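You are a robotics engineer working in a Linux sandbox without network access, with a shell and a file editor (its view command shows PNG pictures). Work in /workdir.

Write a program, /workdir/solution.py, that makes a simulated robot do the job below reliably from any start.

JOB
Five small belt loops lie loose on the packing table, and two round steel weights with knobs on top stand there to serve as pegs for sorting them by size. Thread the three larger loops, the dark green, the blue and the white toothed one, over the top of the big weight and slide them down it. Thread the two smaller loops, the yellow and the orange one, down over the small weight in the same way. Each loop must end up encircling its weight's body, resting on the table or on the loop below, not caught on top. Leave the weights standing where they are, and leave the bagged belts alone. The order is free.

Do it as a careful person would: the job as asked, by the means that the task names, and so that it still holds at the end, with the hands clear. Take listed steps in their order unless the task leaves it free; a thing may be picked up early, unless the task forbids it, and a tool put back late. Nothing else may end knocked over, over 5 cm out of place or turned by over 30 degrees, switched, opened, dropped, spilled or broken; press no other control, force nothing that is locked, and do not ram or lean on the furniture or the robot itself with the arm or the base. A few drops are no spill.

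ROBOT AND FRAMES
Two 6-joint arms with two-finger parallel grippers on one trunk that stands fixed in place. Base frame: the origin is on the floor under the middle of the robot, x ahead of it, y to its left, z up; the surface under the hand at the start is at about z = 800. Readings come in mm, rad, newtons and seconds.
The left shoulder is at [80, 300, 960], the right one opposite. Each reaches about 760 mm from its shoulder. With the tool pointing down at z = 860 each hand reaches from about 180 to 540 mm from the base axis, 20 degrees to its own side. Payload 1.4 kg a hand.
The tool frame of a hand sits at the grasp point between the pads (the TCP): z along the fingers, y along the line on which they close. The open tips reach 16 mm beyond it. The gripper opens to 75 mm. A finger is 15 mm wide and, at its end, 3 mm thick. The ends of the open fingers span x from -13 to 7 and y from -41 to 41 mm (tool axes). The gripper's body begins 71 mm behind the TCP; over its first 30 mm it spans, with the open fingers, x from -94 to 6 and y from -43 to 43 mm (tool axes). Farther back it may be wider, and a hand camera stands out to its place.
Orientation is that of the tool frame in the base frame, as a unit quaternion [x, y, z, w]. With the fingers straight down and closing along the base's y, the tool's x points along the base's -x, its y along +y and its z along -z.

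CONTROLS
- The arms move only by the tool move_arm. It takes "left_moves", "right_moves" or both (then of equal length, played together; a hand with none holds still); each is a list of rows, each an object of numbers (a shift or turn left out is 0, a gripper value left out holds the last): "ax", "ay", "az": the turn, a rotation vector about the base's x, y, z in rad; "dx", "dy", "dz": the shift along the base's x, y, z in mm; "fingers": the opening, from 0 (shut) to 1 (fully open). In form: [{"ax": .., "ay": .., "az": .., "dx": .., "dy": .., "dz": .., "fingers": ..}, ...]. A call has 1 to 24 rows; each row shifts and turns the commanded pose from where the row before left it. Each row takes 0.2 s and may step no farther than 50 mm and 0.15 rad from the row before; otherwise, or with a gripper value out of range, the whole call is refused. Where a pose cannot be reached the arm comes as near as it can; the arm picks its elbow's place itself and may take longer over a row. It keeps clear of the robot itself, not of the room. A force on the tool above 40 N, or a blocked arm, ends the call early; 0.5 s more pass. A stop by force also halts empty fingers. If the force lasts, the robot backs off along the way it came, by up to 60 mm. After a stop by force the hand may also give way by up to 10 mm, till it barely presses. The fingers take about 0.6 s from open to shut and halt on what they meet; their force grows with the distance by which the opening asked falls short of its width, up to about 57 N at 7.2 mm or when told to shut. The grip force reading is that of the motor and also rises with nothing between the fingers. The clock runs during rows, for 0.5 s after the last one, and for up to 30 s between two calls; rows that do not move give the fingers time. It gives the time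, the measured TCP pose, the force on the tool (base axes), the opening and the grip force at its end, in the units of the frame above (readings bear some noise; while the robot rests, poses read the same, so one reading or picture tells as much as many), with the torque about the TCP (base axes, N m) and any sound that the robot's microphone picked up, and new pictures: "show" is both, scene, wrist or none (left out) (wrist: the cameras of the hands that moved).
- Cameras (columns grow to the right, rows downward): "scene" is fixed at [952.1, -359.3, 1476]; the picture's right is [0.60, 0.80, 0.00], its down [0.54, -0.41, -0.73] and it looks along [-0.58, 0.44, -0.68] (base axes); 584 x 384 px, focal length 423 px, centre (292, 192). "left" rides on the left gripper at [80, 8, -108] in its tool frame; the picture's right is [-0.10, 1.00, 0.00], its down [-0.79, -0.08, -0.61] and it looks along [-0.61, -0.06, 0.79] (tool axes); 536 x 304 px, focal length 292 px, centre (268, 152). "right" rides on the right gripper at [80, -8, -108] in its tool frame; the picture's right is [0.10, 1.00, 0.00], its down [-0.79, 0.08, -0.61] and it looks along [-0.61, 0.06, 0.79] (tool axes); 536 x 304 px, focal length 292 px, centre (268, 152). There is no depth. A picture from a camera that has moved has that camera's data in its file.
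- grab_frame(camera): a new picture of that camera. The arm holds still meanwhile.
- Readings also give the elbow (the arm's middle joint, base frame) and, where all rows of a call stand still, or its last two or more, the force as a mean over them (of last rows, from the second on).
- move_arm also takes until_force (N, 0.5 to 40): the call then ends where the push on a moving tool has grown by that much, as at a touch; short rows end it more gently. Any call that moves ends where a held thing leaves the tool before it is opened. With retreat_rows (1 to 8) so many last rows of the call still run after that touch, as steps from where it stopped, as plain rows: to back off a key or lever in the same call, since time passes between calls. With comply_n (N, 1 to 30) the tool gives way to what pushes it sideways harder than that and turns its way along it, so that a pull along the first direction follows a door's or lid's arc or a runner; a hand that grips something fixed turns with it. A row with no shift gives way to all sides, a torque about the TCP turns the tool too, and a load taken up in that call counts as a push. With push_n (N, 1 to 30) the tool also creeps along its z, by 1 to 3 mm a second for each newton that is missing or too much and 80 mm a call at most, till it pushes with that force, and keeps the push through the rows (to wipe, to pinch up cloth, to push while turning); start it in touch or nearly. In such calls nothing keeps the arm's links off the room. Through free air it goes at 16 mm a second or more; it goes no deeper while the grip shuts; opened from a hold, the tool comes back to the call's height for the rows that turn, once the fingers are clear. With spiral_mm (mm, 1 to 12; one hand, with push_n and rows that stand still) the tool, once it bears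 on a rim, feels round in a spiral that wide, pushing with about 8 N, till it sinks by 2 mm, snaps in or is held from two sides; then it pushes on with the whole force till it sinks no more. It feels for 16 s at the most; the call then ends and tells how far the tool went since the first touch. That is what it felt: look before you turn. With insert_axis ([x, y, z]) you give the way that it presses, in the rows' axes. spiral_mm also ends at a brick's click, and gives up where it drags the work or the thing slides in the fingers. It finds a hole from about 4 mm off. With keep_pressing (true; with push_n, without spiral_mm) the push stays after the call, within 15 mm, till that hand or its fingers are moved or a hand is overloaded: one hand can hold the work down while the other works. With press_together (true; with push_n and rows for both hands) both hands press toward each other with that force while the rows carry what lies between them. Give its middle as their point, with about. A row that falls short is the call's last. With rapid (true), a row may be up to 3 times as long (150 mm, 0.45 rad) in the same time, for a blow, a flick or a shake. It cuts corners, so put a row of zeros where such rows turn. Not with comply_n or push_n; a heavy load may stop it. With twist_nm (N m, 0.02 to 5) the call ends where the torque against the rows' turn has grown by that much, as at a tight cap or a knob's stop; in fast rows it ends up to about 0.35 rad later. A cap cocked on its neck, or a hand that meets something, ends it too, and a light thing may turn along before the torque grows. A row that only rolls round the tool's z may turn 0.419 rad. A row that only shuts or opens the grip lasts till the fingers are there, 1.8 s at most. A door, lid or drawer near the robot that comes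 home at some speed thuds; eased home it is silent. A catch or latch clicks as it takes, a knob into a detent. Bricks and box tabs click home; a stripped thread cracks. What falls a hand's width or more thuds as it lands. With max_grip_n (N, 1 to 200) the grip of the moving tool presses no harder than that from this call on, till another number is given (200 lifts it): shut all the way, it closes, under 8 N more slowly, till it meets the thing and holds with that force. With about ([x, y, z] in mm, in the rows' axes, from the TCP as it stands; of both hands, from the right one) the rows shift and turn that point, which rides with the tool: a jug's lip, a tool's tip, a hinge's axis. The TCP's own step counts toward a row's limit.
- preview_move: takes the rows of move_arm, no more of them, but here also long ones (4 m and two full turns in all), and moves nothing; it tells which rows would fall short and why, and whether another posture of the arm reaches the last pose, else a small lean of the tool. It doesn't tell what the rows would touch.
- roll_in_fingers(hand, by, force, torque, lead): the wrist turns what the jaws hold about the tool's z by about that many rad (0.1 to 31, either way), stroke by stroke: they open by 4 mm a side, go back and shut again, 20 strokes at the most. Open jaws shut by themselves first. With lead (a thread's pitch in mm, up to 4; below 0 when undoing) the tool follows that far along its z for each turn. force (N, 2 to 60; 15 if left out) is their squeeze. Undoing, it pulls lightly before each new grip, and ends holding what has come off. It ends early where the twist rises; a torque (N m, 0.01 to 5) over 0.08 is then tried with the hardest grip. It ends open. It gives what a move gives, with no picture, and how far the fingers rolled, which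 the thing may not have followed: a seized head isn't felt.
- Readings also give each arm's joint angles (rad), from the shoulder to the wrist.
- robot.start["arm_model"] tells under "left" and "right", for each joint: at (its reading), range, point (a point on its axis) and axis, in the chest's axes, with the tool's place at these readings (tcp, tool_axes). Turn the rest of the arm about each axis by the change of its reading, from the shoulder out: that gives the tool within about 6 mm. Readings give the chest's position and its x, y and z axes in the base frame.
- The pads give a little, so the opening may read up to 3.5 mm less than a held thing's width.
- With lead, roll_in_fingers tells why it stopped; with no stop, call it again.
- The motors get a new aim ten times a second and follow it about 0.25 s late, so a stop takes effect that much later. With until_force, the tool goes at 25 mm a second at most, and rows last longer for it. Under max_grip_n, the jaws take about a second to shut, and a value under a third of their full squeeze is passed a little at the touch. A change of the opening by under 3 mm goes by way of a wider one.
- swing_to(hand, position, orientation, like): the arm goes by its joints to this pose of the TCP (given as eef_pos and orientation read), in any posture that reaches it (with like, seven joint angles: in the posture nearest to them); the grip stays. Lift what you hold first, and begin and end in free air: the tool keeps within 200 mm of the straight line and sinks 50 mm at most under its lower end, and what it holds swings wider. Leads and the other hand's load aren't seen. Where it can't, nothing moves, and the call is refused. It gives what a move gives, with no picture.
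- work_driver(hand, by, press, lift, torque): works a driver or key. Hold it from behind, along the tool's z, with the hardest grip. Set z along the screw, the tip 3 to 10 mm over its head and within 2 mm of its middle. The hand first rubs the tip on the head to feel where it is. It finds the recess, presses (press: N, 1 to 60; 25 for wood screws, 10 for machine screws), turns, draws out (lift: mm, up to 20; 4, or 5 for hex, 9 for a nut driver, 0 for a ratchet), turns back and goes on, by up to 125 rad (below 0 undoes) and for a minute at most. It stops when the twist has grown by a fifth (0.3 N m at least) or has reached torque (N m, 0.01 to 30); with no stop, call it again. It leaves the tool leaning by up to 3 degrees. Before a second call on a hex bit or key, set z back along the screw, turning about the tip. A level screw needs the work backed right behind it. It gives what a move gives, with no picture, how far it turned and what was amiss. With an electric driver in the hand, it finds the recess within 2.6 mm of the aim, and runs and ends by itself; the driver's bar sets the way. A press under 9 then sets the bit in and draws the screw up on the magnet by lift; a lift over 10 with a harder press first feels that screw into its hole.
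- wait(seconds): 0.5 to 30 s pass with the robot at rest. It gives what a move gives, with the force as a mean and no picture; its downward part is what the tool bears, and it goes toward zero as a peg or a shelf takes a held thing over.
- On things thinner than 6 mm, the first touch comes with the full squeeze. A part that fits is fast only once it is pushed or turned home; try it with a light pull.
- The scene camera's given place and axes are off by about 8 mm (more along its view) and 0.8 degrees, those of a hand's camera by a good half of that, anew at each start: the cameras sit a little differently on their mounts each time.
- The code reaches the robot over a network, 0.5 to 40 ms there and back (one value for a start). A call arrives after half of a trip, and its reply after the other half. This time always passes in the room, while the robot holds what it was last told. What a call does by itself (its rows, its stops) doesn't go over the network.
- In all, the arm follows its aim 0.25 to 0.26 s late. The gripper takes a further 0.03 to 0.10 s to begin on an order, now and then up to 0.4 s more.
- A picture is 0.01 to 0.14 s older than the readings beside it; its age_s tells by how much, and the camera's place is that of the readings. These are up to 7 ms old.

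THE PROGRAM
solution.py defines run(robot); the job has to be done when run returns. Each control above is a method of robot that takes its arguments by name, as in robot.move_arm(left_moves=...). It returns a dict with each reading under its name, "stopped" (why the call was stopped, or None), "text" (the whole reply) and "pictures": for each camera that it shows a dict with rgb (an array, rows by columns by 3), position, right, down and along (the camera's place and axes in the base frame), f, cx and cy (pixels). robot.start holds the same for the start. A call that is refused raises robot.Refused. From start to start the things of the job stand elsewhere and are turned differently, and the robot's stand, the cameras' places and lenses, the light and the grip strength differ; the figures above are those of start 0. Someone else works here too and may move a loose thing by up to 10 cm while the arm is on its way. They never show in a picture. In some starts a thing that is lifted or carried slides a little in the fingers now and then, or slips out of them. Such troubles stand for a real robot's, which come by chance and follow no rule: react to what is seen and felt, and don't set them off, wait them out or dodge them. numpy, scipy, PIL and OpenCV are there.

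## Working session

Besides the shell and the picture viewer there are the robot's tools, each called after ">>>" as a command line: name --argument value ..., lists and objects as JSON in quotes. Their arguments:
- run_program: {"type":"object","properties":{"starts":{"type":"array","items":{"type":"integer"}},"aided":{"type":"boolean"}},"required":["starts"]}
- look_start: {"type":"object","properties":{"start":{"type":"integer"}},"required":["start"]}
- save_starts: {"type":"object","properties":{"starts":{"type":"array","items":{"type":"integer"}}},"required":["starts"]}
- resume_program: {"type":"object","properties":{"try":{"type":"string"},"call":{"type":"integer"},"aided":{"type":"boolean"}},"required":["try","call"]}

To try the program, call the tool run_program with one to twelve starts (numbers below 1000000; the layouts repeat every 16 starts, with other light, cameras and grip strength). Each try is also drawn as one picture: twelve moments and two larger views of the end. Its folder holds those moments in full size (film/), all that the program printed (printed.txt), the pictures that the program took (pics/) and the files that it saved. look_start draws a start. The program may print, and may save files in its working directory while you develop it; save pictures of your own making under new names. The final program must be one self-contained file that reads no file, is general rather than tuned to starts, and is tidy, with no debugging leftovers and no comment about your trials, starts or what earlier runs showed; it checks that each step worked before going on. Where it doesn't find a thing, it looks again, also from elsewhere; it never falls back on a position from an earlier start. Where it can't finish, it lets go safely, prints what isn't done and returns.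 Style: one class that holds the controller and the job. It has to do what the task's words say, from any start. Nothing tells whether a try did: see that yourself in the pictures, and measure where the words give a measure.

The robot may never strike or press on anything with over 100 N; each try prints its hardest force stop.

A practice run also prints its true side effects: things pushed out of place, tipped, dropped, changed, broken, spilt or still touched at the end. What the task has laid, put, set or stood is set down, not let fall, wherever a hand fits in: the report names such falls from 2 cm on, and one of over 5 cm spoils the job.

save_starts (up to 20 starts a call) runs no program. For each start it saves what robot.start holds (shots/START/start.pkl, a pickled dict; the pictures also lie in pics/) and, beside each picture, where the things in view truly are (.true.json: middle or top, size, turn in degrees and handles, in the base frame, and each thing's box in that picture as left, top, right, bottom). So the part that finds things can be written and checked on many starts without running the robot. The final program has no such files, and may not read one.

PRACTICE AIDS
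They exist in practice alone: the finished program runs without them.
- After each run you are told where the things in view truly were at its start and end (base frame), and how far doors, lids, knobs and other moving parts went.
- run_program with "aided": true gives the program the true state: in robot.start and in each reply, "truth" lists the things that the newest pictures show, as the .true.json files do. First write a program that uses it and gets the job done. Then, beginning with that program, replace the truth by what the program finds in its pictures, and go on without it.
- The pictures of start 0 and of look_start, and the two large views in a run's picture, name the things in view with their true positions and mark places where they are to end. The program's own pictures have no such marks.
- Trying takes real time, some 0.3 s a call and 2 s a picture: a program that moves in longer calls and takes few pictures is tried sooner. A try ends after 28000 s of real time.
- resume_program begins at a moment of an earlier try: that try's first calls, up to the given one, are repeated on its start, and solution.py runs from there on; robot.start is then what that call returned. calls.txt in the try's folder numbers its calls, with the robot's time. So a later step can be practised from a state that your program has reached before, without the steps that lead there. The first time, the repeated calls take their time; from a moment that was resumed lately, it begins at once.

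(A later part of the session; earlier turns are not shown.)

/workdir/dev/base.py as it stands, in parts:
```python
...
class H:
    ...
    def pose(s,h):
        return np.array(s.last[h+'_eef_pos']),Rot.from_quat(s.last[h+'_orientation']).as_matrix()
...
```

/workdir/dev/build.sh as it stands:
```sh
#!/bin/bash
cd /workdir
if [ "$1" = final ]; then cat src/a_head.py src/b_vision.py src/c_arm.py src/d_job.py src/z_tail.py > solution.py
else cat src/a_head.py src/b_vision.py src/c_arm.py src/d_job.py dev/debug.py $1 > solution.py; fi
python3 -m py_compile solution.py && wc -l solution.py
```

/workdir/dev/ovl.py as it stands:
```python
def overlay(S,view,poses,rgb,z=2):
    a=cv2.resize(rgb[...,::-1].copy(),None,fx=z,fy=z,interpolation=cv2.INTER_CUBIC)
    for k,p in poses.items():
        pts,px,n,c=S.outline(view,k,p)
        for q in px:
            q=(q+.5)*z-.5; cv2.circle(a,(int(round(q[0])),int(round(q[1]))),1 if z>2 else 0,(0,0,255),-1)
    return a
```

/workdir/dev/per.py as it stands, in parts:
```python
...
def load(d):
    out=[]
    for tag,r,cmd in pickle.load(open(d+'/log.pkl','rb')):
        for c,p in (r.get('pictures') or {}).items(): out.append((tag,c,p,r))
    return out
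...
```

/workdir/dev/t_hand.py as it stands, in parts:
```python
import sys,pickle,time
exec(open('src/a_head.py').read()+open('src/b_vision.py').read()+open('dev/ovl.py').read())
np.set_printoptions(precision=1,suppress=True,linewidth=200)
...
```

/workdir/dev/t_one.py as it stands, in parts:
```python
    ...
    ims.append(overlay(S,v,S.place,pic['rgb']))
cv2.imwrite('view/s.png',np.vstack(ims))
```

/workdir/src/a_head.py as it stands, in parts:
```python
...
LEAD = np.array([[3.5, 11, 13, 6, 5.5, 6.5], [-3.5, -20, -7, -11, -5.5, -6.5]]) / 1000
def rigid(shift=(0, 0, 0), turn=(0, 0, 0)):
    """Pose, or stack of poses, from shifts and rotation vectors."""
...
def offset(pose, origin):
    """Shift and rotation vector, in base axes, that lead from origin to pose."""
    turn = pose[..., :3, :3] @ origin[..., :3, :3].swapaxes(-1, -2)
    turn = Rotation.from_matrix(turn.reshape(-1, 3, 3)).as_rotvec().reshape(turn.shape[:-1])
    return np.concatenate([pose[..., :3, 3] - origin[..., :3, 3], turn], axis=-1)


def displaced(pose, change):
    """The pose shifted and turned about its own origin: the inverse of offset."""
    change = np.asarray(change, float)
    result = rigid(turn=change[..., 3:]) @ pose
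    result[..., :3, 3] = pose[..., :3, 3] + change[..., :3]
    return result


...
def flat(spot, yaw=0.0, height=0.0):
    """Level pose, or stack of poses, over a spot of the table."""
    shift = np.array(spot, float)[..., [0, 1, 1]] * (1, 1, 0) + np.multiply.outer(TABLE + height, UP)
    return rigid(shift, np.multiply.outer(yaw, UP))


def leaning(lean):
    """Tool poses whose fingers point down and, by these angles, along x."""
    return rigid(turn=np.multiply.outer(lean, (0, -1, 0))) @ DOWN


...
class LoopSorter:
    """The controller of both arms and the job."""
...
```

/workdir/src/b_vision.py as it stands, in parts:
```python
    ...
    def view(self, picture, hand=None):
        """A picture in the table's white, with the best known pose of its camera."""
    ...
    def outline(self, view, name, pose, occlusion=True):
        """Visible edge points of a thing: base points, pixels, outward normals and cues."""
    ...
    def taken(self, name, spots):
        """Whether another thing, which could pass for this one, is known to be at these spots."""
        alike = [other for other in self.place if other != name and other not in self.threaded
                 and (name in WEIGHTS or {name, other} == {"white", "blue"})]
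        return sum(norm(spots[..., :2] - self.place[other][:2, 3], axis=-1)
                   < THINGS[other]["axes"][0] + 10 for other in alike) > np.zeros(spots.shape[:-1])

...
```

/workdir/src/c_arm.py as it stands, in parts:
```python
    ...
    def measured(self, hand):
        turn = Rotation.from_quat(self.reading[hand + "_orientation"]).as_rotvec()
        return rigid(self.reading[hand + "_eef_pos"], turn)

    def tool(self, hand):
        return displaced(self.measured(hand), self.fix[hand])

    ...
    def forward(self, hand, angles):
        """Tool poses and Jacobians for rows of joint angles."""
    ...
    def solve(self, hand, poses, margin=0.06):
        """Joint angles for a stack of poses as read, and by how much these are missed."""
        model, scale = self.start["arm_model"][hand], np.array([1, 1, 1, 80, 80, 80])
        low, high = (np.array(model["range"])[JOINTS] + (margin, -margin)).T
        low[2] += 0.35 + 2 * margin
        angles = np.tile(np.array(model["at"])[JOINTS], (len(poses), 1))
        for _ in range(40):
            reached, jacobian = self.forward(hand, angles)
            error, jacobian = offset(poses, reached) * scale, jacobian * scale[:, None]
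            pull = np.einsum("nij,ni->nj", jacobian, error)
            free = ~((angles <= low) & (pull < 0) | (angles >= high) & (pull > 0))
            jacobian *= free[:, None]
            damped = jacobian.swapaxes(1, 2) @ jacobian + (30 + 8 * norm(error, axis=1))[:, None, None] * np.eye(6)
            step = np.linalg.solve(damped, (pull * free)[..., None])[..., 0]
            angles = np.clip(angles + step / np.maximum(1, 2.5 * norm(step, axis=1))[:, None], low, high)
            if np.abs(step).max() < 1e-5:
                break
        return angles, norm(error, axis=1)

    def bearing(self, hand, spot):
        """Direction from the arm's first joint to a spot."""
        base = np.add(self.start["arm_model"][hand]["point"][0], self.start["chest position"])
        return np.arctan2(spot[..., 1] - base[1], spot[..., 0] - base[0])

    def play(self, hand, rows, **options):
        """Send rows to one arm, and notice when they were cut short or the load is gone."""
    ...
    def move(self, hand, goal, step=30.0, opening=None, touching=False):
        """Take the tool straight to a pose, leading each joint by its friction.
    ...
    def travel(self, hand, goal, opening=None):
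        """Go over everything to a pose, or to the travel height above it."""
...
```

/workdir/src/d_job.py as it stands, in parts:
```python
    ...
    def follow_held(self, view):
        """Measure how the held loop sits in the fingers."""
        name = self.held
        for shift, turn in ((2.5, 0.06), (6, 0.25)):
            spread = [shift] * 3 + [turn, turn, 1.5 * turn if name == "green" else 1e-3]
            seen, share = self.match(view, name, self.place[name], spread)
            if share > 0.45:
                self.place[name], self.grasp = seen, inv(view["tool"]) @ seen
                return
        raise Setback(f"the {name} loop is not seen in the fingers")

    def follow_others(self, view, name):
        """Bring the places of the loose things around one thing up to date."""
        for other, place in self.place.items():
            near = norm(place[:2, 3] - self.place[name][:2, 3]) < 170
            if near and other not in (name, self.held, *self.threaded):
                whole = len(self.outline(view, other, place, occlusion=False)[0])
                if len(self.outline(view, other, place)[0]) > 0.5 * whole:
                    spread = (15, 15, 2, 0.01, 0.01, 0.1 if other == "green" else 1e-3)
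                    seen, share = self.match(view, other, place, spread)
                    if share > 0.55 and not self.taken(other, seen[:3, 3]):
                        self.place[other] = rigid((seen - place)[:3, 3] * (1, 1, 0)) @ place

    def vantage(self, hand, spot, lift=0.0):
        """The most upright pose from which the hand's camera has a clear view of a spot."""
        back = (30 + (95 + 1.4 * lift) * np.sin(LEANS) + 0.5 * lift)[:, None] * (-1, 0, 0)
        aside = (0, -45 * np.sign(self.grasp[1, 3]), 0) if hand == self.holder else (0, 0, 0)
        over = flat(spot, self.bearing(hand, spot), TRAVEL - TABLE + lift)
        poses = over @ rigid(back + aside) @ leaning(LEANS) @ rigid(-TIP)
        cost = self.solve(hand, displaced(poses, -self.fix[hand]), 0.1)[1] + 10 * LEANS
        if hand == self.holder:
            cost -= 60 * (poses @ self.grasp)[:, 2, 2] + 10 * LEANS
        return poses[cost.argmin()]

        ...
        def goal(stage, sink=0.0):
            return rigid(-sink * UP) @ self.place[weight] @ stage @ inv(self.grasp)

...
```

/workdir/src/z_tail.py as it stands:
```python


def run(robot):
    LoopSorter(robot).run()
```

```bash
cd /workdir; head -120 runs/019_start0/trace.txt | cut -c1-200
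```

```text
  1   1.2 move l [398.1 300.4 902.3] lean 0 hd -0 miss [ 0.8 -0.6 -1.9] rot 0.2 F [1.2, 0.4, -2.1] op 74.9 
  2   2.9 move l [300. 380. 950.] lean 0 hd 17 miss [ 3.3 -0.2 -2.1] rot 0.3 F [4.6, 1.7, 1.0] op 74.9 
  3   4.0 move r [ 396.1 -299.4  902.3] lean 0 hd 1 miss [ 1.6  0.3 -2.4] rot 0.4 F [-1.2, -0.2, -1.9] op 74.9 
  4   5.8 move r [ 300. -380.  950.] lean 0 hd -17 miss [ 3.2 -0.5  0.5] rot 0.3 F [2.8, 0.7, 0.9] op 74.9 
  5   5.8 discover v1 None blue [ 428.2 -179.5  800. ] [429.0, -193.0, 808.0]
  5   5.8 discover v1 None white [436.7 -29.2 800. ] [438.0, -44.0, 808.0]
  5   5.8 discover v1 None green [ 610.3 -133.2  800. ] [611.0, -147.0, 806.0]
  5   5.8 discover v1 None orange [493.1 225.9 800. ] [496.0, 207.0, 804.0]
  5   5.8 discover v1 None yellow [409.6  86.5 800. ] [412.0, 70.0, 806.0]
  5   5.8 discover v1 None big [527.9  64.9 800. ] [528.0, 51.0, 833.0]
  5   5.8 discover v1 None small [590.1 141.5 800. ] [592.0, 124.0, 819.0]
  6  10.1 move r [ 406.4 -186.7  902. ] lean 0 hd 18 miss [ 0.6 -0.7 -1.9] rot 0.2 F [-5.4, -0.7, -1.5] op 74.9 
  7  10.8    match v2 blue 0.70 [ -3.2 -16.2  -2.9] [0.4 2.4 0. ] n 115 sp 26.2
  7  10.8    fix [-1.2 16.9  1.9] [-0.4 -2.4  0. ]
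  7  10.8 CHOOSE blue None left lean 30 nu 60 excess 20
  8  14.2 move r [ 300. -380.  950.] lean 0 hd -17 miss [-1.2  1.2  1.7] rot 0.4 F [1.2, 0.3, -1.3] op 74.9 
  9  18.5 move l [ 386.3 -125.   903.5] lean 24 hd -52 miss [ 0.4  3.3 -1.8] rot 0.6 F [-5.9, 6.9, -1.8] op 74.9 
 10  19.3    match v3 blue 0.68 [ -1.1 -40.   11.2] [-5.3 -0.8  0. ] n 110 sp 31.5
 10  19.3    fix [ 2.5 30.9 -2.7] [5.3 0.8 0. ]
 11  21.7 move l [ 445.7 -139.   903.4] lean 30 hd -30 miss [ 17.3 -20.6  46.2] rot 6.8 F [0.7, -1.9, 1.9] op 26.4 
 11  21.7 SETBACK the left hand did not get where it was sent
 12  23.5 move l [ 428.4 -118.4  905. ] lean 24 hd -30 miss [ 18.7 -26.1  50.4] rot 8.0 F [4.9, -6.1, 1.3] op 26.4 
 13  27.6 move l [300. 380. 950.] lean 0 hd 17 miss [ 4.8 -0.4  5.9] rot 1.4 F [-3.4, -0.8, -1.0] op 26.4 
 14  30.0 move r [ 406.4 -186.7  902. ] lean 0 hd 18 miss [-1.  -0.4 -0. ] rot 0.6 F [-4.6, -1.7, -0.5] op 74.9 
 15  30.7    match v4 blue 0.67 [-1.2  1.2  0.6] [ 0.2  0.3 -0. ] n 120 sp 19.1
 15  30.7    fix [-0.4 16.   1.3] [-0.6 -2.6  0. ]
 15  30.7 CHOOSE blue None right lean 35 nu 80 excess 20
 16  33.7 move r [ 429.9 -223.7  903.1] lean 35 hd 10 miss [-2.1 -1.9 -0.5] rot 0.4 F [4.3, 0.7, 0.2] op 25.9 
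 17  35.4 move r [ 429.9 -223.7  846.6] lean 35 hd 10 miss [-0.2 -0.6  0.2] rot 0.5 F [0.2, -0.2, 0.9] op 25.9 
 18  36.1    match v5 blue 0.78 [ 3.1 -1.9 -6.6] [-1.1 -0.4 -0. ] n 104 sp 7.6
 18  36.1    fix [-3.2 16.9  7.1] [ 0.5 -2.2 -0. ]
 19  37.4 move r [ 429.9 -223.7  846.6] lean 35 hd 10 miss [2.5 0.8 2.5] rot 0.7 F [-1.6, -1.0, 0.9] op 25.9 
 20  38.3 move r [ 429.9 -223.7  846.6] lean 35 hd 10 miss [1.3 1.  1.6] rot 0.5 F [-0.7, -0.2, -1.7] op 25.9 
 21  39.2 move r [ 429.9 -223.7  846.6] lean 35 hd 10 miss [-0.9 -1.9 -1. ] rot 0.6 F [-0.1, -0.2, -1.1] op 25.9 
 22  40.2 move r [ 429.9 -223.7  846.6] lean 35 hd 10 miss [-1.5  1.5 -0.8] rot 0.3 F [-1.2, -0.2, 0.8] op 25.9 
 23  41.1 move r [ 429.9 -223.7  846.6] lean 35 hd 10 miss [-0.6 -0.1 -0.3] rot 0.2 F [0.5, -1.3, 1.5] op 25.9 
 24  43.3 move r [ 429.9 -223.7  807.1] lean 35 hd 10 miss [ -1.4   0.2 -10.5] rot 0.1 F [-3.6, -1.3, 9.6] op 25.9 T
 25  44.4 move r [ 429.9 -223.7  826.1] lean 35 hd 10 miss [4.1 0.5 3.5] rot 0.9 F [-0.4, -0.4, -2.5] op 25.9 
 26  45.5 grip 0.0 -> 3.6
 27  47.9 move r [ 426.7 -224.3  912.2] lean 34 hd 10 miss [2.8 0.4 0.8] rot 0.2 F [-0.1, -1.0, -1.9] op 3.6 
 28  50.0 move r [486.3 -24.7 911.6] lean 35 hd 38 miss [-1.7  1.4 -5.1] rot 1.0 F [-3.7, -2.6, -0.6] op 3.4 
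 29  50.7    match v6 blue 0.77 [12.9  1.1  3. ] [ 1.  -1.9  0. ] n 72 sp 2.5
 29  50.7    match v6 big 0.50 [-6.3 -7.6  4.3] [-2.1 -0.6 -0. ] n 144 sp 15.2
 29  50.7    rel seen [-41.6 -47.1  63.5] true [-49. -51.  68.] tilt 4.0 3 fix [ 4.2 20.4 -0. ] [ 2.6 -1.7 -0.1]
 29  50.7    match v6 orange 0.46 [3.6 4.6 0.6] [ 0.7 -0.1 -0. ] n 112 sp 15.0
 29  50.7 DESCENT blue [ 0.  0. 74.] [ 0.  -2.  48.1] [  4. -10.   8.]
 30  53.1 move r [532.5  24.7 909.1] lean 33 hd 30 miss [-0.1  2.  -1.6] rot 0.3 F [-4.1, -3.3, 0.3] op 3.1 
 31  54.3 move r [532.5  24.7 897.1] lean 33 hd 30 miss [ 2.2 -0.5  2.9] rot 0.5 F [-0.4, -0.3, 0.9] op 3.1 
 32  55.0    match v7 blue 0.77 [ 0.4 -0.   0. ] [-0.1 -0.3 -0. ] n 71 sp 2.5
 32  55.0    match v7 big 0.67 [ 5.3  2.5 -3. ] [0.6 0.5 0. ] n 116 sp 4.8
 32  55.0 SETBACK the big weight is not under the loop
 34  57.0 move r [530.2  25.1 909.3] lean 33 hd 30 miss [ 0.4 -1.5  3.8] rot 0.5 F [-4.3, -3.1, -2.3] op 3.1 
 35  59.4 move r [ 472.2 -185.4  909. ] lean 33 hd 20 miss [-1.8 -0.6 -0.9] rot 0.5 F [0.4, 0.2, -1.4] op 2.9 
 36  61.3 move r [ 472.2 -185.4  838. ] lean 33 hd 20 miss [-0.3 -0.4 -1.5] rot 0.4 F [0.5, 0.5, 1.9] op 2.9 
 37  62.9 move r [ 472.2 -185.4  816. ] lean 33 hd 20 miss [-0.2 -0.6 -1.8] rot 0.7 F [0.5, 0.4, 3.9] op 2.9 T
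 38  63.8 grip 7.9 -> 7.7
 39  66.1 move r [ 471.8 -184.7  904.1] lean 33 hd 20 miss [-2.5 -0.5 -2. ] rot 0.2 F [-0.9, 0.0, -2.7] op 7.7 
 40  68.2 move r [ 453.6 -152.2  902. ] lean 0 hd 21 miss [ 1.2 -1.4 -0.5] rot 0.4 F [-5.7, -2.6, -2.1] op 74.9 
 41  69.0    TRUTH blue [519.0, 50.0, 882.0] -> [469.0, -162.0, 808.0] tilt 0
 41  69.0    match v9 blue 0.65 [-3.   4.1 -1. ] [ 2.8  0.8 -0. ] n 120 sp 15.4
 41  69.0    fix [ 5.7 21.3  1.1] [-0.1 -2.5  0. ]
 41  69.0    match v9 white 0.68 [3.5 1.4 1.1] [ 0.3 -0.1  0. ] n 101 sp 15.0
 41  69.0    match v9 green 0.75 [ 8.   8.1 -2.6] [-0.1 -0.3  1.1] n 116 sp 15.0
 41  69.0 CHOOSE blue None right lean 30 nu 70 excess 16
 42  72.0 move r [ 448.7 -108.8  903.4] lean 30 hd 30 miss [-1.9 -0.5 -0. ] rot 0.6 F [5.3, 1.0, 0.0] op 25.9 
 43  73.8 move r [ 448.7 -108.8  846.9] lean 30 hd 30 miss [ 1.9 -1.1  3.3] rot 0.5 F [0.7, 0.2, 2.1] op 25.9 
 44  74.5    match v10 blue 0.76 [ 5.3  0.9 -4.2] [-0.8 -0.5 -0. ] n 100 sp 7.3
 44  74.5    fix [ 0.8 19.7  6.1] [ 0.7 -2.  -0. ]
 45  75.7 move r [ 448.7 -108.8  846.9] lean 30 hd 30 miss [-2.9 -1.  -0.8] rot 0.4 F [-3.8, -2.2, 0.4] op 25.9 
 46  76.6 move r [ 448.7 -108.8  846.9] lean 30 hd 30 miss [2.5 1.5 2.1] rot 0.5 F [3.6, 0.9, -1.5] op 25.9 
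 47  77.5 move r [ 448.7 -108.8  846.9] lean 30 hd 30 miss [-1.5  0.2  0.3] rot 0.4 F [-1.7, -1.1, 0.2] op 25.9 
 48  79.7 move r [ 448.7 -108.8  807.4] lean 30 hd 30 miss [ -0.7   0.8 -10.6] rot 0.5 F [-0.3, -2.2, 11.1] op 25.9 T
 49  80.8 move r [ 448.7 -108.8  826.5] lean 30 hd 30 miss [1.7 1.  0.8] rot 0.6 F [-0.5, -0.5, -2.3] op 25.9 
 50  81.9 grip 0.0 -> 1.2
 51  84.1 move r [ 449.3 -108.6  912. ] lean 30 hd 30 miss [-1.7 -1.7  0.2] rot 0.4 F [-0.7, -0.5, -2.9] op 1.2 
 52  86.0 move r [437.6  51.5 911.9] lean 30 hd 38 miss [-0.6 -0.4 -3.8] rot 0.1 F [-7.5, -6.5, -1.9] op 1.2 
 53  86.8    match v11 blue 0.74 [ 1.2  6.  -1.3] [ 0.5 -1.1 -0. ] n 85 sp 2.5
 53  86.8    match v11 big 0.66 [5.5 2.3 1.7] [-0.3 -0.5  0. ] n 221 sp 12.7
 53  86.8    rel seen [-62.4 -41.7  61.9] true [-65. -40.  62.] tilt 1.0 1 fix [-3.7 16.8  5.1] [ 1.  -1.5 -0. ]
 53  86.8    match v11 orange 0.73 [ 0.2 -2.  -3.2] [ 0.1 -0.  -0. ] n 114 sp 15.0
 53  86.8 DESCENT blue [ 0.  0. 74.] [-1.   0.  48.1] [-10.   1.   5.]
 54  90.0 move r [488.9  76.8 913.5] lean 29 hd 60 miss [-1.5 -1.3 -5.3] rot 1.1 F [-0.5, 0.8, 1.0] op 1.2 
 55  91.1 move r [488.9  76.8 901.5] lean 29 hd 60 miss [ 3.1  0.  -1.8] rot 0.3 F [-4.1, -2.4, -2.5] op 1.2 
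 56  91.8    match v12 blue 0.74 [-0.3 -0.   0.3] [-0.1 -0.1 -0. ] n 86 sp 2.5
 56  91.8    match v12 big 0.76 [1.1 0.4 2.3] [ 0.4  0.4 -0. ] n 102 sp 5.8
 56  91.8 SETBACK the big weight is not under the loop
 58  93.7 move r [485.9  76.8 913.5] lean 29 hd 60 miss [1.5 1.5 8.7] rot 0.5 F [-0.7, -1.2, -1.5] op 1.2 
 59  95.8 move r [ 447.5 -115.4  913.3] lean 29 hd 30 miss [-1.1 -2.2 -3.1] rot 0.3 F [3.7, 1.6, 1.4] op 1.2 
 60  98.0 move r [ 447.5 -115.4  842.3] lean 29 hd 30 miss [ 0.5 -1.   2.8] rot 0.4 F [-1.4, -1.5, 1.8] op 1.2 
 61  99.5 move r [ 447.5 -115.4  820.3] lean 29 hd 30 miss [-1.   0.4 -5.8] rot 0.3 F [0.1, 0.0, 6.1] op 1.2 T
 62 100.6 grip 6.2 -> 6.7
 63 102.8 move r [ 447.1 -116.7  903.6] lean 29 hd 30 miss [-4.7 -0.4 -4. ] rot 0.5 F [0.0, 1.4, -2.4] op 6.7 
 64 104.5 move r [412.1 -48.  902.6] lean 6 hd 36 miss [ 1.1  1.8 -1.1] rot 0.3 F [-4.1, -3.5, -1.4] op 74.9 
 65 105.2    TRUTH blue [523.0, 51.0, 882.0] -> [474.0, -158.0, 808.0] tilt 0
 65 105.2    match v14 white 0.68 [-6.  -2.9  3.4] [ 0.8  0.4 -0. ] n 151 sp 16.7
 65 105.2    fix [ 1.6 21.1  1.8] [ 0.2 -2.  -0. ]
 65 105.2    match v14 blue 0.63 [ 4.5  4.3 -0.5] [0.  0.3 0. ] n 74 sp 15.0
 65 105.2    match v14 big 0.74 [-0.9  4.4 -0.7] [0.  0.3 0. ] n 223 sp 15.0
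 65 105.2 CHOOSE white None left lean 18 nu 50 excess -13
 66 110.3 move r [ 300. -380.  950.] lean 0 hd -17 miss [0.7 1.6 0.8] rot 0.4 F [-2.3, 2.1, -1.6] op 74.9 
 67 113.9 move l [414.   -5.2 902.6] lean 6 hd -41 miss [ 2.7  1.1 -0.6] rot 0.5 F [-7.2, 6.7, -2.7] op 74.9 
 68 114.6    match v15 white 0.72 [-1.6  4.1  2.1] [ 1.3 -0.6 -0. ] n 151 sp 28.0
 68 114.6    fix [ 5.2 29.2 -4.9] [ 3.9  1.5 -0. ]
 68 114.6    match v15 blue 0.62 [-3.4 -1.8 -2.8] [ 0.  0. -0.] n 74 sp 15.0
 68 114.6    match v15 big 0.72 [ 3.2 -2.2  0.4] [ 0.6  0.4 -0. ] n 229 sp 15.0
 69 116.8 move l [465.9   7.  903.4] lean 18 hd -40 miss [ 0.3 -0.3  1.4] rot 0.2 F [3.5, -2.8, -0.5] op 26.2 
 70 118.5 move l [465.9   7.  847.4] lean 18 hd -40 miss [-0.5  1.2 -1.4] rot 0.4 F [1.0, -0.1, 1.5] op 26.2 
 71 119.2    match v16 white 0.69 [2.6 0.9 2.1] [0.3 0.1 0. ] n 125 sp 6.1
 71 119.2    fix [ 2.5 28.5 -7.2] [ 3.6  1.4 -0. ]
 72 120.4 move l [465.9   7.  847.4] lean 18 hd -40 miss [ 1.  -0.7  3.5] rot 0.2 F [-5.7, 3.8, -0.7] op 26.2 
 73 121.4 move l [465.9   7.  847.4] lean 18 hd -40 miss [-1.7  0.5 -1.3] rot 0.4 F [-4.1, 4.1, -0.3] op 26.2 
 74 122.3 move l [465.9   7.  847.4] lean 18 hd -40 miss [-2.2  1.  -0.6] rot 0.3 F [4.7, -3.8, -0.8] op 26.2 
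 75 123.2 move l [465.9   7.  847.4] lean 18 hd -40 miss [ 0.4 -1.   1.3] rot 0.2 F [5.5, -4.0, 0.6] op 26.2 
 76 125.4 move l [465.9   7.  807.4] lean 18 hd -40 miss [ 0.9 -0.7 -8. ] rot 0.2 F [3.4, -3.1, 5.9] op 26.2 T
 77 126.5 move l [465.9   7.  824.4] lean 18 hd -40 miss [ 3.3 -1.4  3.4] rot 0.6 F [0.2, -0.2, -2.0] op 26.2 
 78 127.7 grip 0.0 -> 2.4
 79 130.0 move l [463.1   8.3 912.7] lean 18 hd -40 miss [ 0.2 -1.4 -1.2] rot 0.4 F [-5.2, 4.1, -2.4] op 2.4 
 80 131.8 move l [498.6 133.1 912.4] lean 18 hd -26 miss [-0.7 -1.6 -0.8] rot 0.5 F [5.5, -2.6, 1.2] op 2.4 
 81 132.5    match v17 white 0.61 [-2.7  0.1  3. ] [-1.8  0.3 -0. ] n 97 sp 2.5
 81 132.5    match v17 big 0.59 [ 2.3  5.1 -1.4] [ 0.9 -0.6 -0. ] n 160 sp 12.7
```

```bash
cd /workdir; sed -n 120,330p runs/019_start0/trace.txt | grep -v " move " | cut -c1-170 | head -90; cat > dev/t_ik.py <<'E'
import sys,pickle,json,glob,time
sys.path.insert(0,'.'); from solution import *
class R: pass
r=R(); r.start=pickle.load(open('shots/0/start.pkl','rb')); S=LoopSorter(r)
fix=np.r_[2.5,30.9,-2.7,np.radians([5.3,.8,0])]
for p,l in (((445.7,-139,903.4),30),((428.4,-118.4,905),24),((428.4,-118.4,857),24)):
    g=displaced(rigid(p,[0,0,np.radians(-30)])@leaning(np.radians(l)),-fix)
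    q,m=S.solve('left',g[None],.05); o=offset(g,S.forward('left',q)[0][0]); print(q.round(2).tolist(),m,o[:3],np.degrees(o[3:]))
E
python3 dev/t_ik.py; sed -n 10,14p runs/019_start0/calls.txt | cut -c1-400
```

```text
 81 132.5    match v17 big 0.59 [ 2.3  5.1 -1.4] [ 0.9 -0.6 -0. ] n 160 sp 12.7
 81 132.5    rel seen [-51.8  24.5  66.2] true [-53.  28.  69.] tilt 2.5 1 fix [ 1.3 25.2 -6.4] [ 2.7  1.9 -0.1]
 81 132.5    match v17 small 0.62 [ 7.7 -2.5 -2.8] [ 0.1  0.2 -0. ] n 249 sp 15.0
 81 132.5 DESCENT white [ 0.  0. 74.] [ 0.   0.  48.1] [-4.  8. 14.]
 84 137.5    match v18 white 0.63 [-2.   1.7  2.2] [0.9 0.5 0. ] n 97 sp 2.5
 84 137.5    match v18 big 0.73 [ 1.8 -0.5 -0. ] [ 0.3 -0.1  0. ] n 138 sp 5.7
 84 137.5 SETBACK the big weight is not under the loop
 87 142.2    match v19 white 0.68 [-0.2  1.1  0.7] [ 1.1 -0.   0. ] n 96 sp 2.5
 87 142.2    match v19 big 0.62 [0.4 2.  0. ] [ 0.7 -0.1  0. ] n 173 sp 12.8
 87 142.2    rel seen [-52.8  28.4  63.8] true [-54.  29.  64.] tilt 0.6 0 fix [ 1.1 24.5 -7.2] [ 2.   2.  -0.1]
 87 142.2    match v19 small 0.66 [-1.7 -0.3 -2.5] [-0.1  0.3  0. ] n 249 sp 15.0
 87 142.2 DESCENT white [ 0.  0. 74.] [ 1.   3.  48.1] [-2. 10. 16.]
 90 147.2    match v20 white 0.64 [-0.4 -0.2  0.4] [ 0.  -0.2 -0. ] n 96 sp 2.5
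 90 147.2    match v20 big 0.73 [ 2.8 -0.6 -0.3] [-0.2 -0.4  0. ] n 142 sp 5.7
 90 147.2 SETBACK the big weight is not under the loop
 96 156.1 grip 7.4 -> 7.0
100 166.0    TRUTH white [525.0, 52.0, 883.0] -> [430.0, -35.0, 808.0] tilt 0
100 166.0    match v22 white 0.66 [2.2 6.  0.4] [ 0.8  0.1 -0. ] n 152 sp 24.9
100 166.0    fix [-0.8 16.5  1.7] [-0.6 -2.   0. ]
100 166.0    match v22 blue 0.68 [ 0.3 -4.2  1.1] [-0.4  0.3  0. ] n 82 sp 15.0
100 166.0    match v22 big 0.73 [-5.8 -3.4 -1.5] [-0.2  0.3 -0. ] n 175 sp 15.0
100 166.0 CHOOSE white None left lean 18 nu 50 excess -12
103 175.2    match v23 white 0.73 [-2.5 -2.1 -2.5] [-1.9  0.4  0. ] n 152 sp 28.2
103 175.2    fix [ 2.7 23.1 -4.2] [ 3.9  1.6 -0. ]
103 175.2    match v23 blue 0.61 [-3.8 -1.5 -2.8] [0.1 0.1 0. ] n 71 sp 15.0
103 175.2    match v23 big 0.70 [ 3.1 -2.4 -0.6] [ 0.7  0.4 -0. ] n 186 sp 15.0
106 179.9    match v24 white 0.68 [2.8 0.1 2.3] [0.3 0.3 0. ] n 119 sp 6.2
106 179.9    fix [-0.4 23.2 -6.5] [ 3.7  1.3 -0. ]
110 185.8 grip 0.0 -> 2.4
113 190.6    match v25 white 0.70 [1.5 0.7 3.5] [-0.3  0.4  0. ] n 91 sp 2.5
113 190.6    match v25 big 0.65 [ 2.2  5.9 -0.1] [ 0.3 -0.8  0. ] n 149 sp 12.5
113 190.6 discover v25 left big False [528.0, 51.0, 833.0]
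114 190.6 discover v26 None big [552.3  38.8 800. ] [528.0, 51.0, 833.0]
116 200.0    match v27 white 0.69 [0.  0.  0.5] [ 0.2 -0.2 -0. ] n 90 sp 2.5
116 200.0    match v27 big 0.52 [-18.4  22.3  -5.8] [ 0.1  0.1 -0. ] n 136 sp 12.6
116 200.0 discover v27 left big False [528.0, 51.0, 833.0]
117 200.0 discover v28 None big [453.   44.3 800. ] [528.0, 51.0, 833.0]
119 213.9    match v29 white 0.53 [-0.4 -0.3 -1.8] [-2.4 -0.3  0. ] n 93 sp 2.5
119 213.9    match v29 big 0.10 [-2.  22.8 -0.9] [-0.4 -0.2 -0. ] n 129 sp 13.2
119 213.9 discover v29 left big [530.4  61.8 800. ] [528.0, 51.0, 833.0]
119 213.9 SETBACK the big weight is not where it was
124 222.3 grip 7.4 -> 6.7
127 228.0    TRUTH white [410.0, 65.0, 898.0] -> [474.0, -10.0, 808.0] tilt 0
127 228.0    TRUTH big [528.0, 51.0, 833.0] -> [529.0, 53.0, 833.0] tilt 0
127 228.0 discover v31 None big [530.1  66.2 800. ] [529.0, 53.0, 833.0]
129 232.5    match v32 green 0.85 [-3.1 -7.2 -6.5] [-1.  -2.   3.8] n 118 sp 23.9
129 232.5    fix [ 6.1 21.8 10. ] [ 0.4 -0.  -0. ]
129 232.5 CHOOSE green None right lean 30 nu 30 excess 14
132 237.8    match v33 green 0.83 [ 1.1 -5.8  1.8] [-0.2  1.4 -0.5] n 103 sp 6.9
132 237.8    fix [ 4.  27.4  7.5] [ 0.6 -1.4  0. ]
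137 244.3 grip 0.0 -> 1.2
140 250.2    match v34 green 0.82 [ 5.2 -3.2  1. ] [-0.6  0.5 -5.3] n 70 sp 2.5
140 250.2    match v34 big 0.56 [0.5 4.6 5.7] [-1.1 -0.3 -0. ] n 97 sp 15.9
140 250.2    rel seen [-37.  -53.   54.5] true [-43. -58.  59.] tilt 1.0 1 fix [ 4.  20.9  0.3] [ 1.7 -1.1 -0. ]
140 250.2    match v34 white 0.76 [ 2.8  4.8 -2.6] [0.3 0.1 0. ] n 90 sp 15.0
140 250.2    match v34 orange 0.74 [ 2.2  7.1 -2.4] [0.4 0.  0. ] n 113 sp 15.0
140 250.2 DESCENT green [ 0.  0. 72.] [ 0.   0.  52.1] [ 0.   0.  44.1]
143 255.2    match v35 green 0.81 [ 0.1  0.  -0. ] [ 0.1 -0.1  0.1] n 70 sp 2.5
143 255.2    match v35 big 0.69 [ 5.   4.8 -2.2] [0.7 0.4 0. ] n 138 sp 4.9
143 255.2 SETBACK the big weight is not under the loop
146 259.4    match v36 green 0.81 [-0.4 -0.4 -0.1] [-0.   0.1 -0.1] n 70 sp 2.5
146 259.4    match v36 big 0.55 [ 2.5 -0.7 -1. ] [0.2 0.6 0. ] n 99 sp 11.5
146 259.4    rel seen [-41.8 -49.   62.2] true [-46. -52.  66.] tilt 0.8 2 fix [ 0.4 22.   1.2] [ 1.5 -1.7 -0. ]
146 259.4    match v36 white 0.77 [-0.2 -1.2 -2.7] [ 0.1 -0.1 -0. ] n 82 sp 15.0
146 259.4    match v36 orange 0.73 [ 0.5 -2.3 -3.1] [ 0.3 -0.  -0. ] n 114 sp 15.0
146 259.4 DESCENT green [ 0. -2. 72.] [ 0.  -2.  52.1] [ 0.  -2.  44.1]
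149 264.5    match v37 green 0.82 [0.5 0.4 0.3] [ 0.  -0.1  0.1] n 69 sp 2.5
149 264.5    match v37 big 0.70 [ 2.7  2.4 -2.2] [ 0.3 -0.  -0. ] n 144 sp 4.5
149 264.5 SETBACK the big weight is not under the loop
155 273.2 grip 6.4 -> 6.7
158 278.5    TRUTH green [525.0, 46.0, 878.0] -> [560.0, -90.0, 806.0] tilt 0
158 278.5    match v39 green 0.79 [-3.2  2.6 -3.3] [ 1.2 -0.5  0.1] n 116 sp 15.1
158 278.5    fix [ 4.5 21.6  5.5] [ 0.3 -1.2  0. ]
158 278.5    match v39 white 0.71 [-3.4  0.4  2.7] [ 0.2  0.4 -0. ] n 135 sp 15.0
158 278.5    match v39 big 0.72 [-1.   6.4  1.4] [0.2 0.7 0. ] n 138 sp 15.0
158 278.5 CHOOSE green None right lean 30 nu 30 excess 22
161 285.1    match v40 green 0.83 [ 5.4 -1.5  0.3] [0.2 0.4 0.6] n 102 sp 7.5
161 285.1    fix [-1.3 23.3  4.9] [ 0.1 -1.6  0. ]
167 292.5 grip 0.0 -> 1.2
170 297.4    match v41 green 0.80 [-1.2  1.8 -0.9] [ 0.6 -0.7 -5.1] n 90 sp 2.5
170 297.4    match v41 big 0.65 [ 3.6 -0.6  0.1] [-0.7 -0.2  0. ] n 137 sp 12.8
170 297.4    rel seen [-77.9 -46.8  57.2] true [-80. -44.  57.] tilt 1.2 1 fix [-4.5 22.6  4.9] [ 0.8 -1.4  0. ]
170 297.4    match v41 orange 0.74 [-2.9  0.5 -3.4] [ 0.  0. -0.] n 114 sp 15.0
170 297.4 SETBACK the big weight is out of reach with this grip
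175 306.4 grip 6.2 -> 6.7
180 318.1    TRUTH green [449.0, 9.0, 890.0] -> [394.0, 164.0, 806.0] tilt 0
180 318.1    match v43 orange 0.72 [ 7.  -3.5 -5.9] [ 1.4 -1.2 -0. ] n 118 sp 23.4
180 318.1    fix [-4.9 29.5 -0.2] [ 2.2  2.5 -0.1]
180 318.1    match v43 yellow 0.85 [-1.   5.5  0. ] [0.1 0.2 0. ] n 75 sp 15.0
180 318.1 CHOOSE orange None left lean 24 nu 80 excess -5
[[0.9, 1.16, 0.53, 1.0, 1.72, 0.35]] [4.4] [ 16.8 -21.3  46.6] [-5.6 -4.4  0.1]
[[0.89, 1.13, 0.53, 1.12, 1.67, 0.36]] [3.8] [ 15.9 -19.6  40.3] [-5.2 -4.2  0. ]
[[0.89, 1.09, 0.67, 0.91, 1.67, 0.36]] [0.] [ 0. -0.  0.] [0. 0. 0.]
10 19.3 s move_arm
11 21.7 s move_arm
12 23.5 s move_arm
13 27.6 s move_arm
14 30.0 s move_arm
```

```bash
cd /workdir; cat > dev/vw.py <<'E'
import sys,pickle
sys.path.insert(0,'.'); exec(''.join(open('src/%s.py'%n).read() for n in ('a_head','b_vision'))+open('dev/ovl.py').read())
V=pickle.load(open(glob_dir+'/views.pkl','rb')) if 0 else None
import glob
d=glob.glob('runs/%s*'%sys.argv[1])[0]; V=pickle.load(open(d+'/views.pkl','rb')); ims=[]
z=2 if len(sys.argv)<=4 else 1.4
for n in sys.argv[2:]:
    e=V[int(n)-1]; S=LoopSorter.__new__(LoopSorter); S.opening=lambda h:e['opening']; S.tool=S.measured=lambda h:np.eye(4)
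    v=S.view(e['pic'],e['hand']); a=cv2.resize(e['pic']['rgb'][...,::-1].copy(),None,fx=z,fy=z,interpolation=cv2.INTER_CUBIC)
    best={}
    for m in e['matches']:
        if m['name'] not in best or m['share']>best[m['name']]['share']: best[m['name']]=m
    for m in best.values():
        v['pose']=m['cam']; v['tool']=m['tool']; S.place=m['place']
        for q in S.outline(v,m['name'],m['pose'])[1]:
            q=(q+.5)*z-.5; cv2.circle(a,(int(round(q[0])),int(round(q[1]))),1,(0,0,255) if m['share']>.42 else (255,0,255),-1)
    cv2.putText(a,'v'+n+' '+' '.join('%s %.2f'%(k,m['share']) for k,m in best.items()),(4,a.shape[0]-8),0,.5,(0,255,255),1); ims.append(a)
H=max(a.shape[0] for a in ims); W=max(a.shape[1] for a in ims)
ims=[np.pad(a,((0,H-a.shape[0]),(0,W-a.shape[1]),(0,0))) for a in ims]
c=1 if z==2 else 2
while len(ims)%c: ims.append(ims[0]*0)
cv2.imwrite('view/s.png',np.vstack([np.hstack(ims[i:i+c]) for i in range(0,len(ims),c)]))
E
python3 dev/vw.py 019 5 6 7 10 11 12
```

```text
(no output)
```

View /workdir/view/s.png

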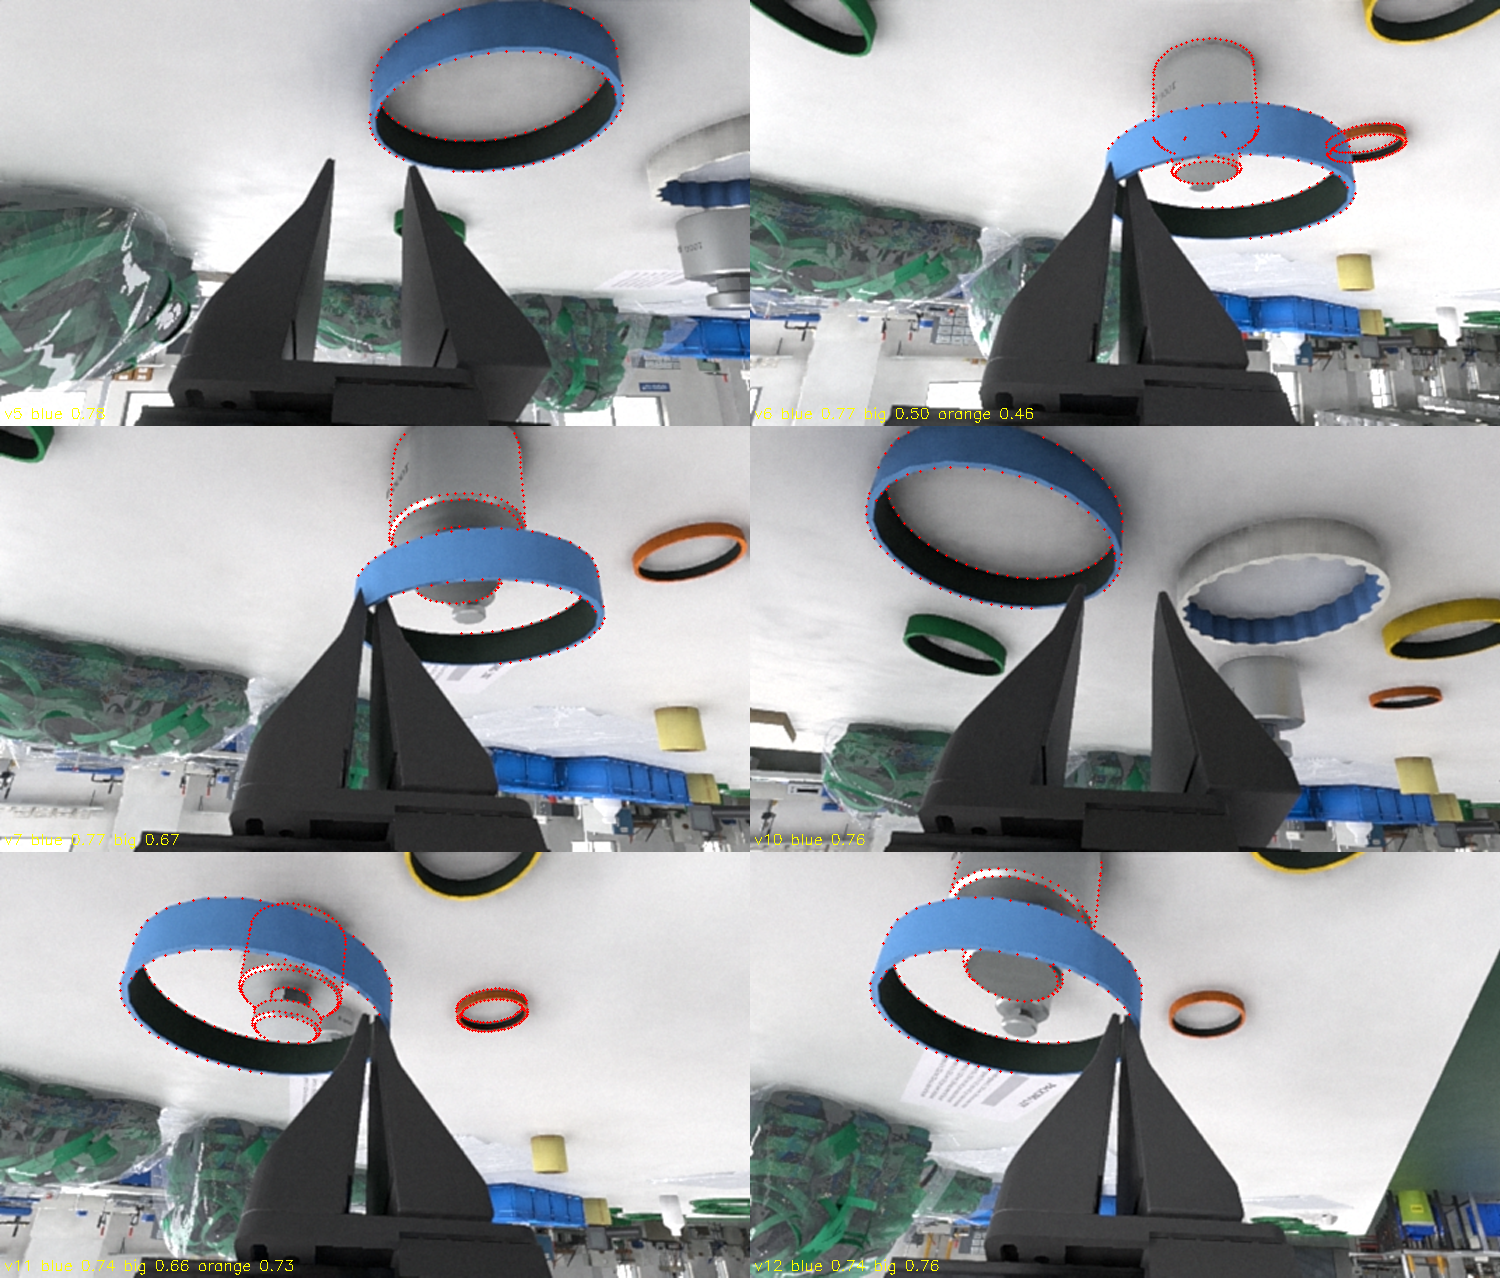

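```bash
cd /workdir; python3 - <<'E'
s=open('src/c_arm.py').read()
old=s[s.index("        for _ in range(40):"):s.index("    def bearing")]
s=s.replace(old,'''        for _ in range(40):
            reached, jacobian = self.forward(hand, angles)
            error, jacobian = offset(poses, reached) * scale, jacobian * scale[:, None]
            beyond = angles - np.clip(angles, low, high)
            wall = 1e6 * (beyond != 0)
            damping = (30 + 30 * norm(error, axis=1)[:, None] + wall)[:, None] * np.eye(6)
            pull = np.einsum("nij,ni->nj", jacobian, error) - wall * beyond
            step = np.linalg.solve(jacobian.swapaxes(1, 2) @ jacobian + damping, pull[..., None])[..., 0]
            angles += step / np.maximum(1, 3 * norm(step, axis=1))[:, None]
            if np.abs(step).max() < 1e-5:
                break
        return angles, norm(offset(poses, self.forward(hand, angles)[0]) * scale, axis=1)

''')
open('src/c_arm.py','w').write(s)
s=open('src/b_vision.py').read()
s=s.replace('''            for other, place in self.place.items():
                if other != name and norm(place[:3, 3] - pose[:3, 3]) < 160:
''','''            rays = points[:, None] + toward[:, None] * np.arange(1.5, 190, 2)[:, None]
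            for other, place in self.place.items():
                if other != name and norm(rays[:, ::4] - place[:3, 3], axis=2).min() < 75:
''')
s=s.replace("other != name and other not in self.threaded\n","other not in (name, self.held, *self.threaded)\n")
open('src/b_vision.py','w').write(s)
s=open('src/d_job.py').read()
s=s.replace("aside = (0, -45 * np.sign","aside = (0, 45 * np.sign")
s=s.replace("for shift, turn in ((2.5, 0.06), (6, 0.25)):","for shift, turn in ((4, 0.06), (8, 0.25)):")
open('src/d_job.py','w').write(s)
E
cat > dev/x1.py <<'E'
def experiment(d):
    log=[]; rng=np.random.default_rng(1)
    def q(h,p): return d.solve(h,p[None],-.1)[0][0]
    for h,spot,lean in (('right',(520,-40),30),('left',(470,150),10)):
        g=flat(spot,d.bearing(h,np.array(spot)),125)@leaning(np.radians(lean))
        d.travel(h,g)
        for i in range(50):
            q0=q(h,d.measured(h)); c0=q(h,d.command[h]); d.lead[h]=LEAD*rng.choice([.6,.8,1.])+LEAD.mean(0)*0
            size=rng.choice([1,2,4,8]); goal=d.tool(h); goal[:3,3]+=rng.standard_normal(3)*size*.7+.1*(g-goal)[:3,3]; goal[:3,:3]=g[:3,:3]
            if i%5==4: d.play(h,[{'dx':0.}]); goal=None
            else: d.move(h,goal,8.)
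            log.append((h,q0,c0,None if goal is None else q(h,goal),q(h,d.command[h]),q(h,d.measured(h)),d.reading['time']))
    pickle.dump(log,open('log.pkl','wb'))
E
dev/build.sh dev/x1.py; python3 dev/t_ik.py
```

```text
1008 solution.py
[[0.9, 1.09, 0.53, 0.91, 1.72, 0.35]] [2.9] [ 0.5 -0.7  0.3] [1.5 1.3 0.1]
[[0.89, 1.07, 0.53, 1.03, 1.67, 0.36]] [2.6] [ 0.5 -0.6  0.3] [1.4 1.1 0.1]
[[0.89, 1.09, 0.67, 0.91, 1.67, 0.36]] [0.] [ 0. -0.  0.] [0. 0. 0.]
```

>>> run_program --starts '[0,5]' --aided true

```text
start 0: the program ran to its end; ended at 109 s after 106 calls; force stops 0; side effects: none; picture: runs/020_start0/film.png
truly, at the start (base frame, mm): 60 mm flat belt middle [412.0, 70.0, 806.0], turned -34.0 degrees; check weight middle [592.0, 124.0, 819.0], turned -86.0 degrees; 54 mm flat belt middle [496.0, 207.0, 804.0], turned 77.0 degrees; 90 mm timing belt middle [438.0, -44.0, 808.0], turned 93.0 degrees; check weight middle [528.0, 51.0, 833.0], turned 10.0 degrees; 90 mm flat belt middle [429.0, -193.0, 808.0], turned -157.0 degrees; green belt middle [611.0, -147.0, 806.0], turned 49.0 degrees; packing list middle [790.0, 280.0, 800.0], its own corners [[736.0, 163.0, 800.0], [918.0, 268.0, 801.0], [844.0, 397.0, 800.0], [662.0, 292.0, 800.0]], 100% lying open
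truly, at the end (base frame, mm): 60 mm flat belt middle [412.0, 70.0, 806.0], turned -34.0 degrees; check weight middle [592.0, 124.0, 819.0], turned -86.0 degrees; 54 mm flat belt middle [496.0, 207.0, 804.0], turned 77.0 degrees; 90 mm timing belt middle [438.0, -44.0, 808.0], turned 93.0 degrees; check weight middle [528.0, 51.0, 833.0], turned 10.0 degrees; 90 mm flat belt middle [429.0, -193.0, 808.0], turned -157.0 degrees; green belt middle [611.0, -147.0, 806.0], turned 49.0 degrees; packing list middle [790.0, 280.0, 800.0], its own corners [[736.0, 163.0, 800.0], [918.0, 268.0, 801.0], [844.0, 397.0, 800.0], [662.0, 292.0, 800.0]], 100% lying open

start 5: the program ran to its end; ended at 109 s after 106 calls; force stops 0; side effects: none; picture: runs/020_start5/film.png
truly, at the start (base frame, mm): 60 mm flat belt middle [463.0, 91.0, 806.0], turned 177.0 degrees; check weight middle [564.0, 226.0, 819.0], turned -21.0 degrees; 54 mm flat belt middle [498.0, 348.0, 804.0], turned -107.0 degrees; 90 mm timing belt middle [446.0, -28.0, 808.0], turned 41.0 degrees; check weight middle [567.0, 16.0, 833.0], turned -90.0 degrees; 90 mm flat belt middle [470.0, -159.0, 808.0], turned 30.0 degrees; green belt middle [630.0, -181.0, 806.0], turned -83.0 degrees
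truly, at the end (base frame, mm): 60 mm flat belt middle [463.0, 91.0, 806.0], turned 177.0 degrees; check weight middle [564.0, 226.0, 819.0], turned -21.0 degrees; 54 mm flat belt middle [498.0, 348.0, 804.0], turned -107.0 degrees; 90 mm timing belt middle [446.0, -28.0, 808.0], turned 41.0 degrees; check weight middle [567.0, 16.0, 833.0], turned -90.0 degrees; 90 mm flat belt middle [470.0, -159.0, 808.0], turned 30.0 degrees; green belt middle [630.0, -181.0, 806.0], turned -83.0 degrees; packing list middle [840.0, 330.0, 800.0], its own corners [[786.0, 213.0, 800.0], [968.0, 318.0, 801.0], [894.0, 447.0, 800.0], [712.0, 342.0, 800.0]], 100% lying open
```

```bash
cd /workdir; cat > dev/t_fr.py <<'E'
import pickle,numpy as np,cv2
img=np.full((4*260,6*300,3),255,np.uint8)
row=0
for d in ('runs/020_start0','runs/020_start5'):
    L=pickle.load(open(d+'/log.pkl','rb'))
    for h in ('right','left'):
        for j in range(6):
            ox,oy=j*300+150,row*260+130
            cv2.line(img,(ox-140,oy),(ox+140,oy),(200,200,200)); cv2.line(img,(ox,oy-120),(ox,oy+120),(200,200,200))
            for t in range(-40,41,10): cv2.line(img,(ox+int(t*3.5),oy-3),(ox+int(t*3.5),oy+3),(0,0,0)); cv2.line(img,(ox-3,oy+int(t*4)),(ox+3,oy+int(t*4)),(0,0,0))
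            for e in L:
                if e[0]!=h: continue
                x=(e[4]-e[1])[j]*1000; y=(e[5]-e[1])[j]*1000; prev=(e[2]-e[1])[j]*1000
                col=(0,160,0) if e[3] is None else (0,0,255) if abs(x-prev)>0 and np.sign(x)==np.sign(prev) else (255,0,0)
                cv2.circle(img,(ox+int(x*3.5),oy-int(y*4)),2,col,-1)
        row+=1
cv2.imwrite('view/s.png',img)
E
python3 dev/t_fr.py
```

```text
(no output)
```

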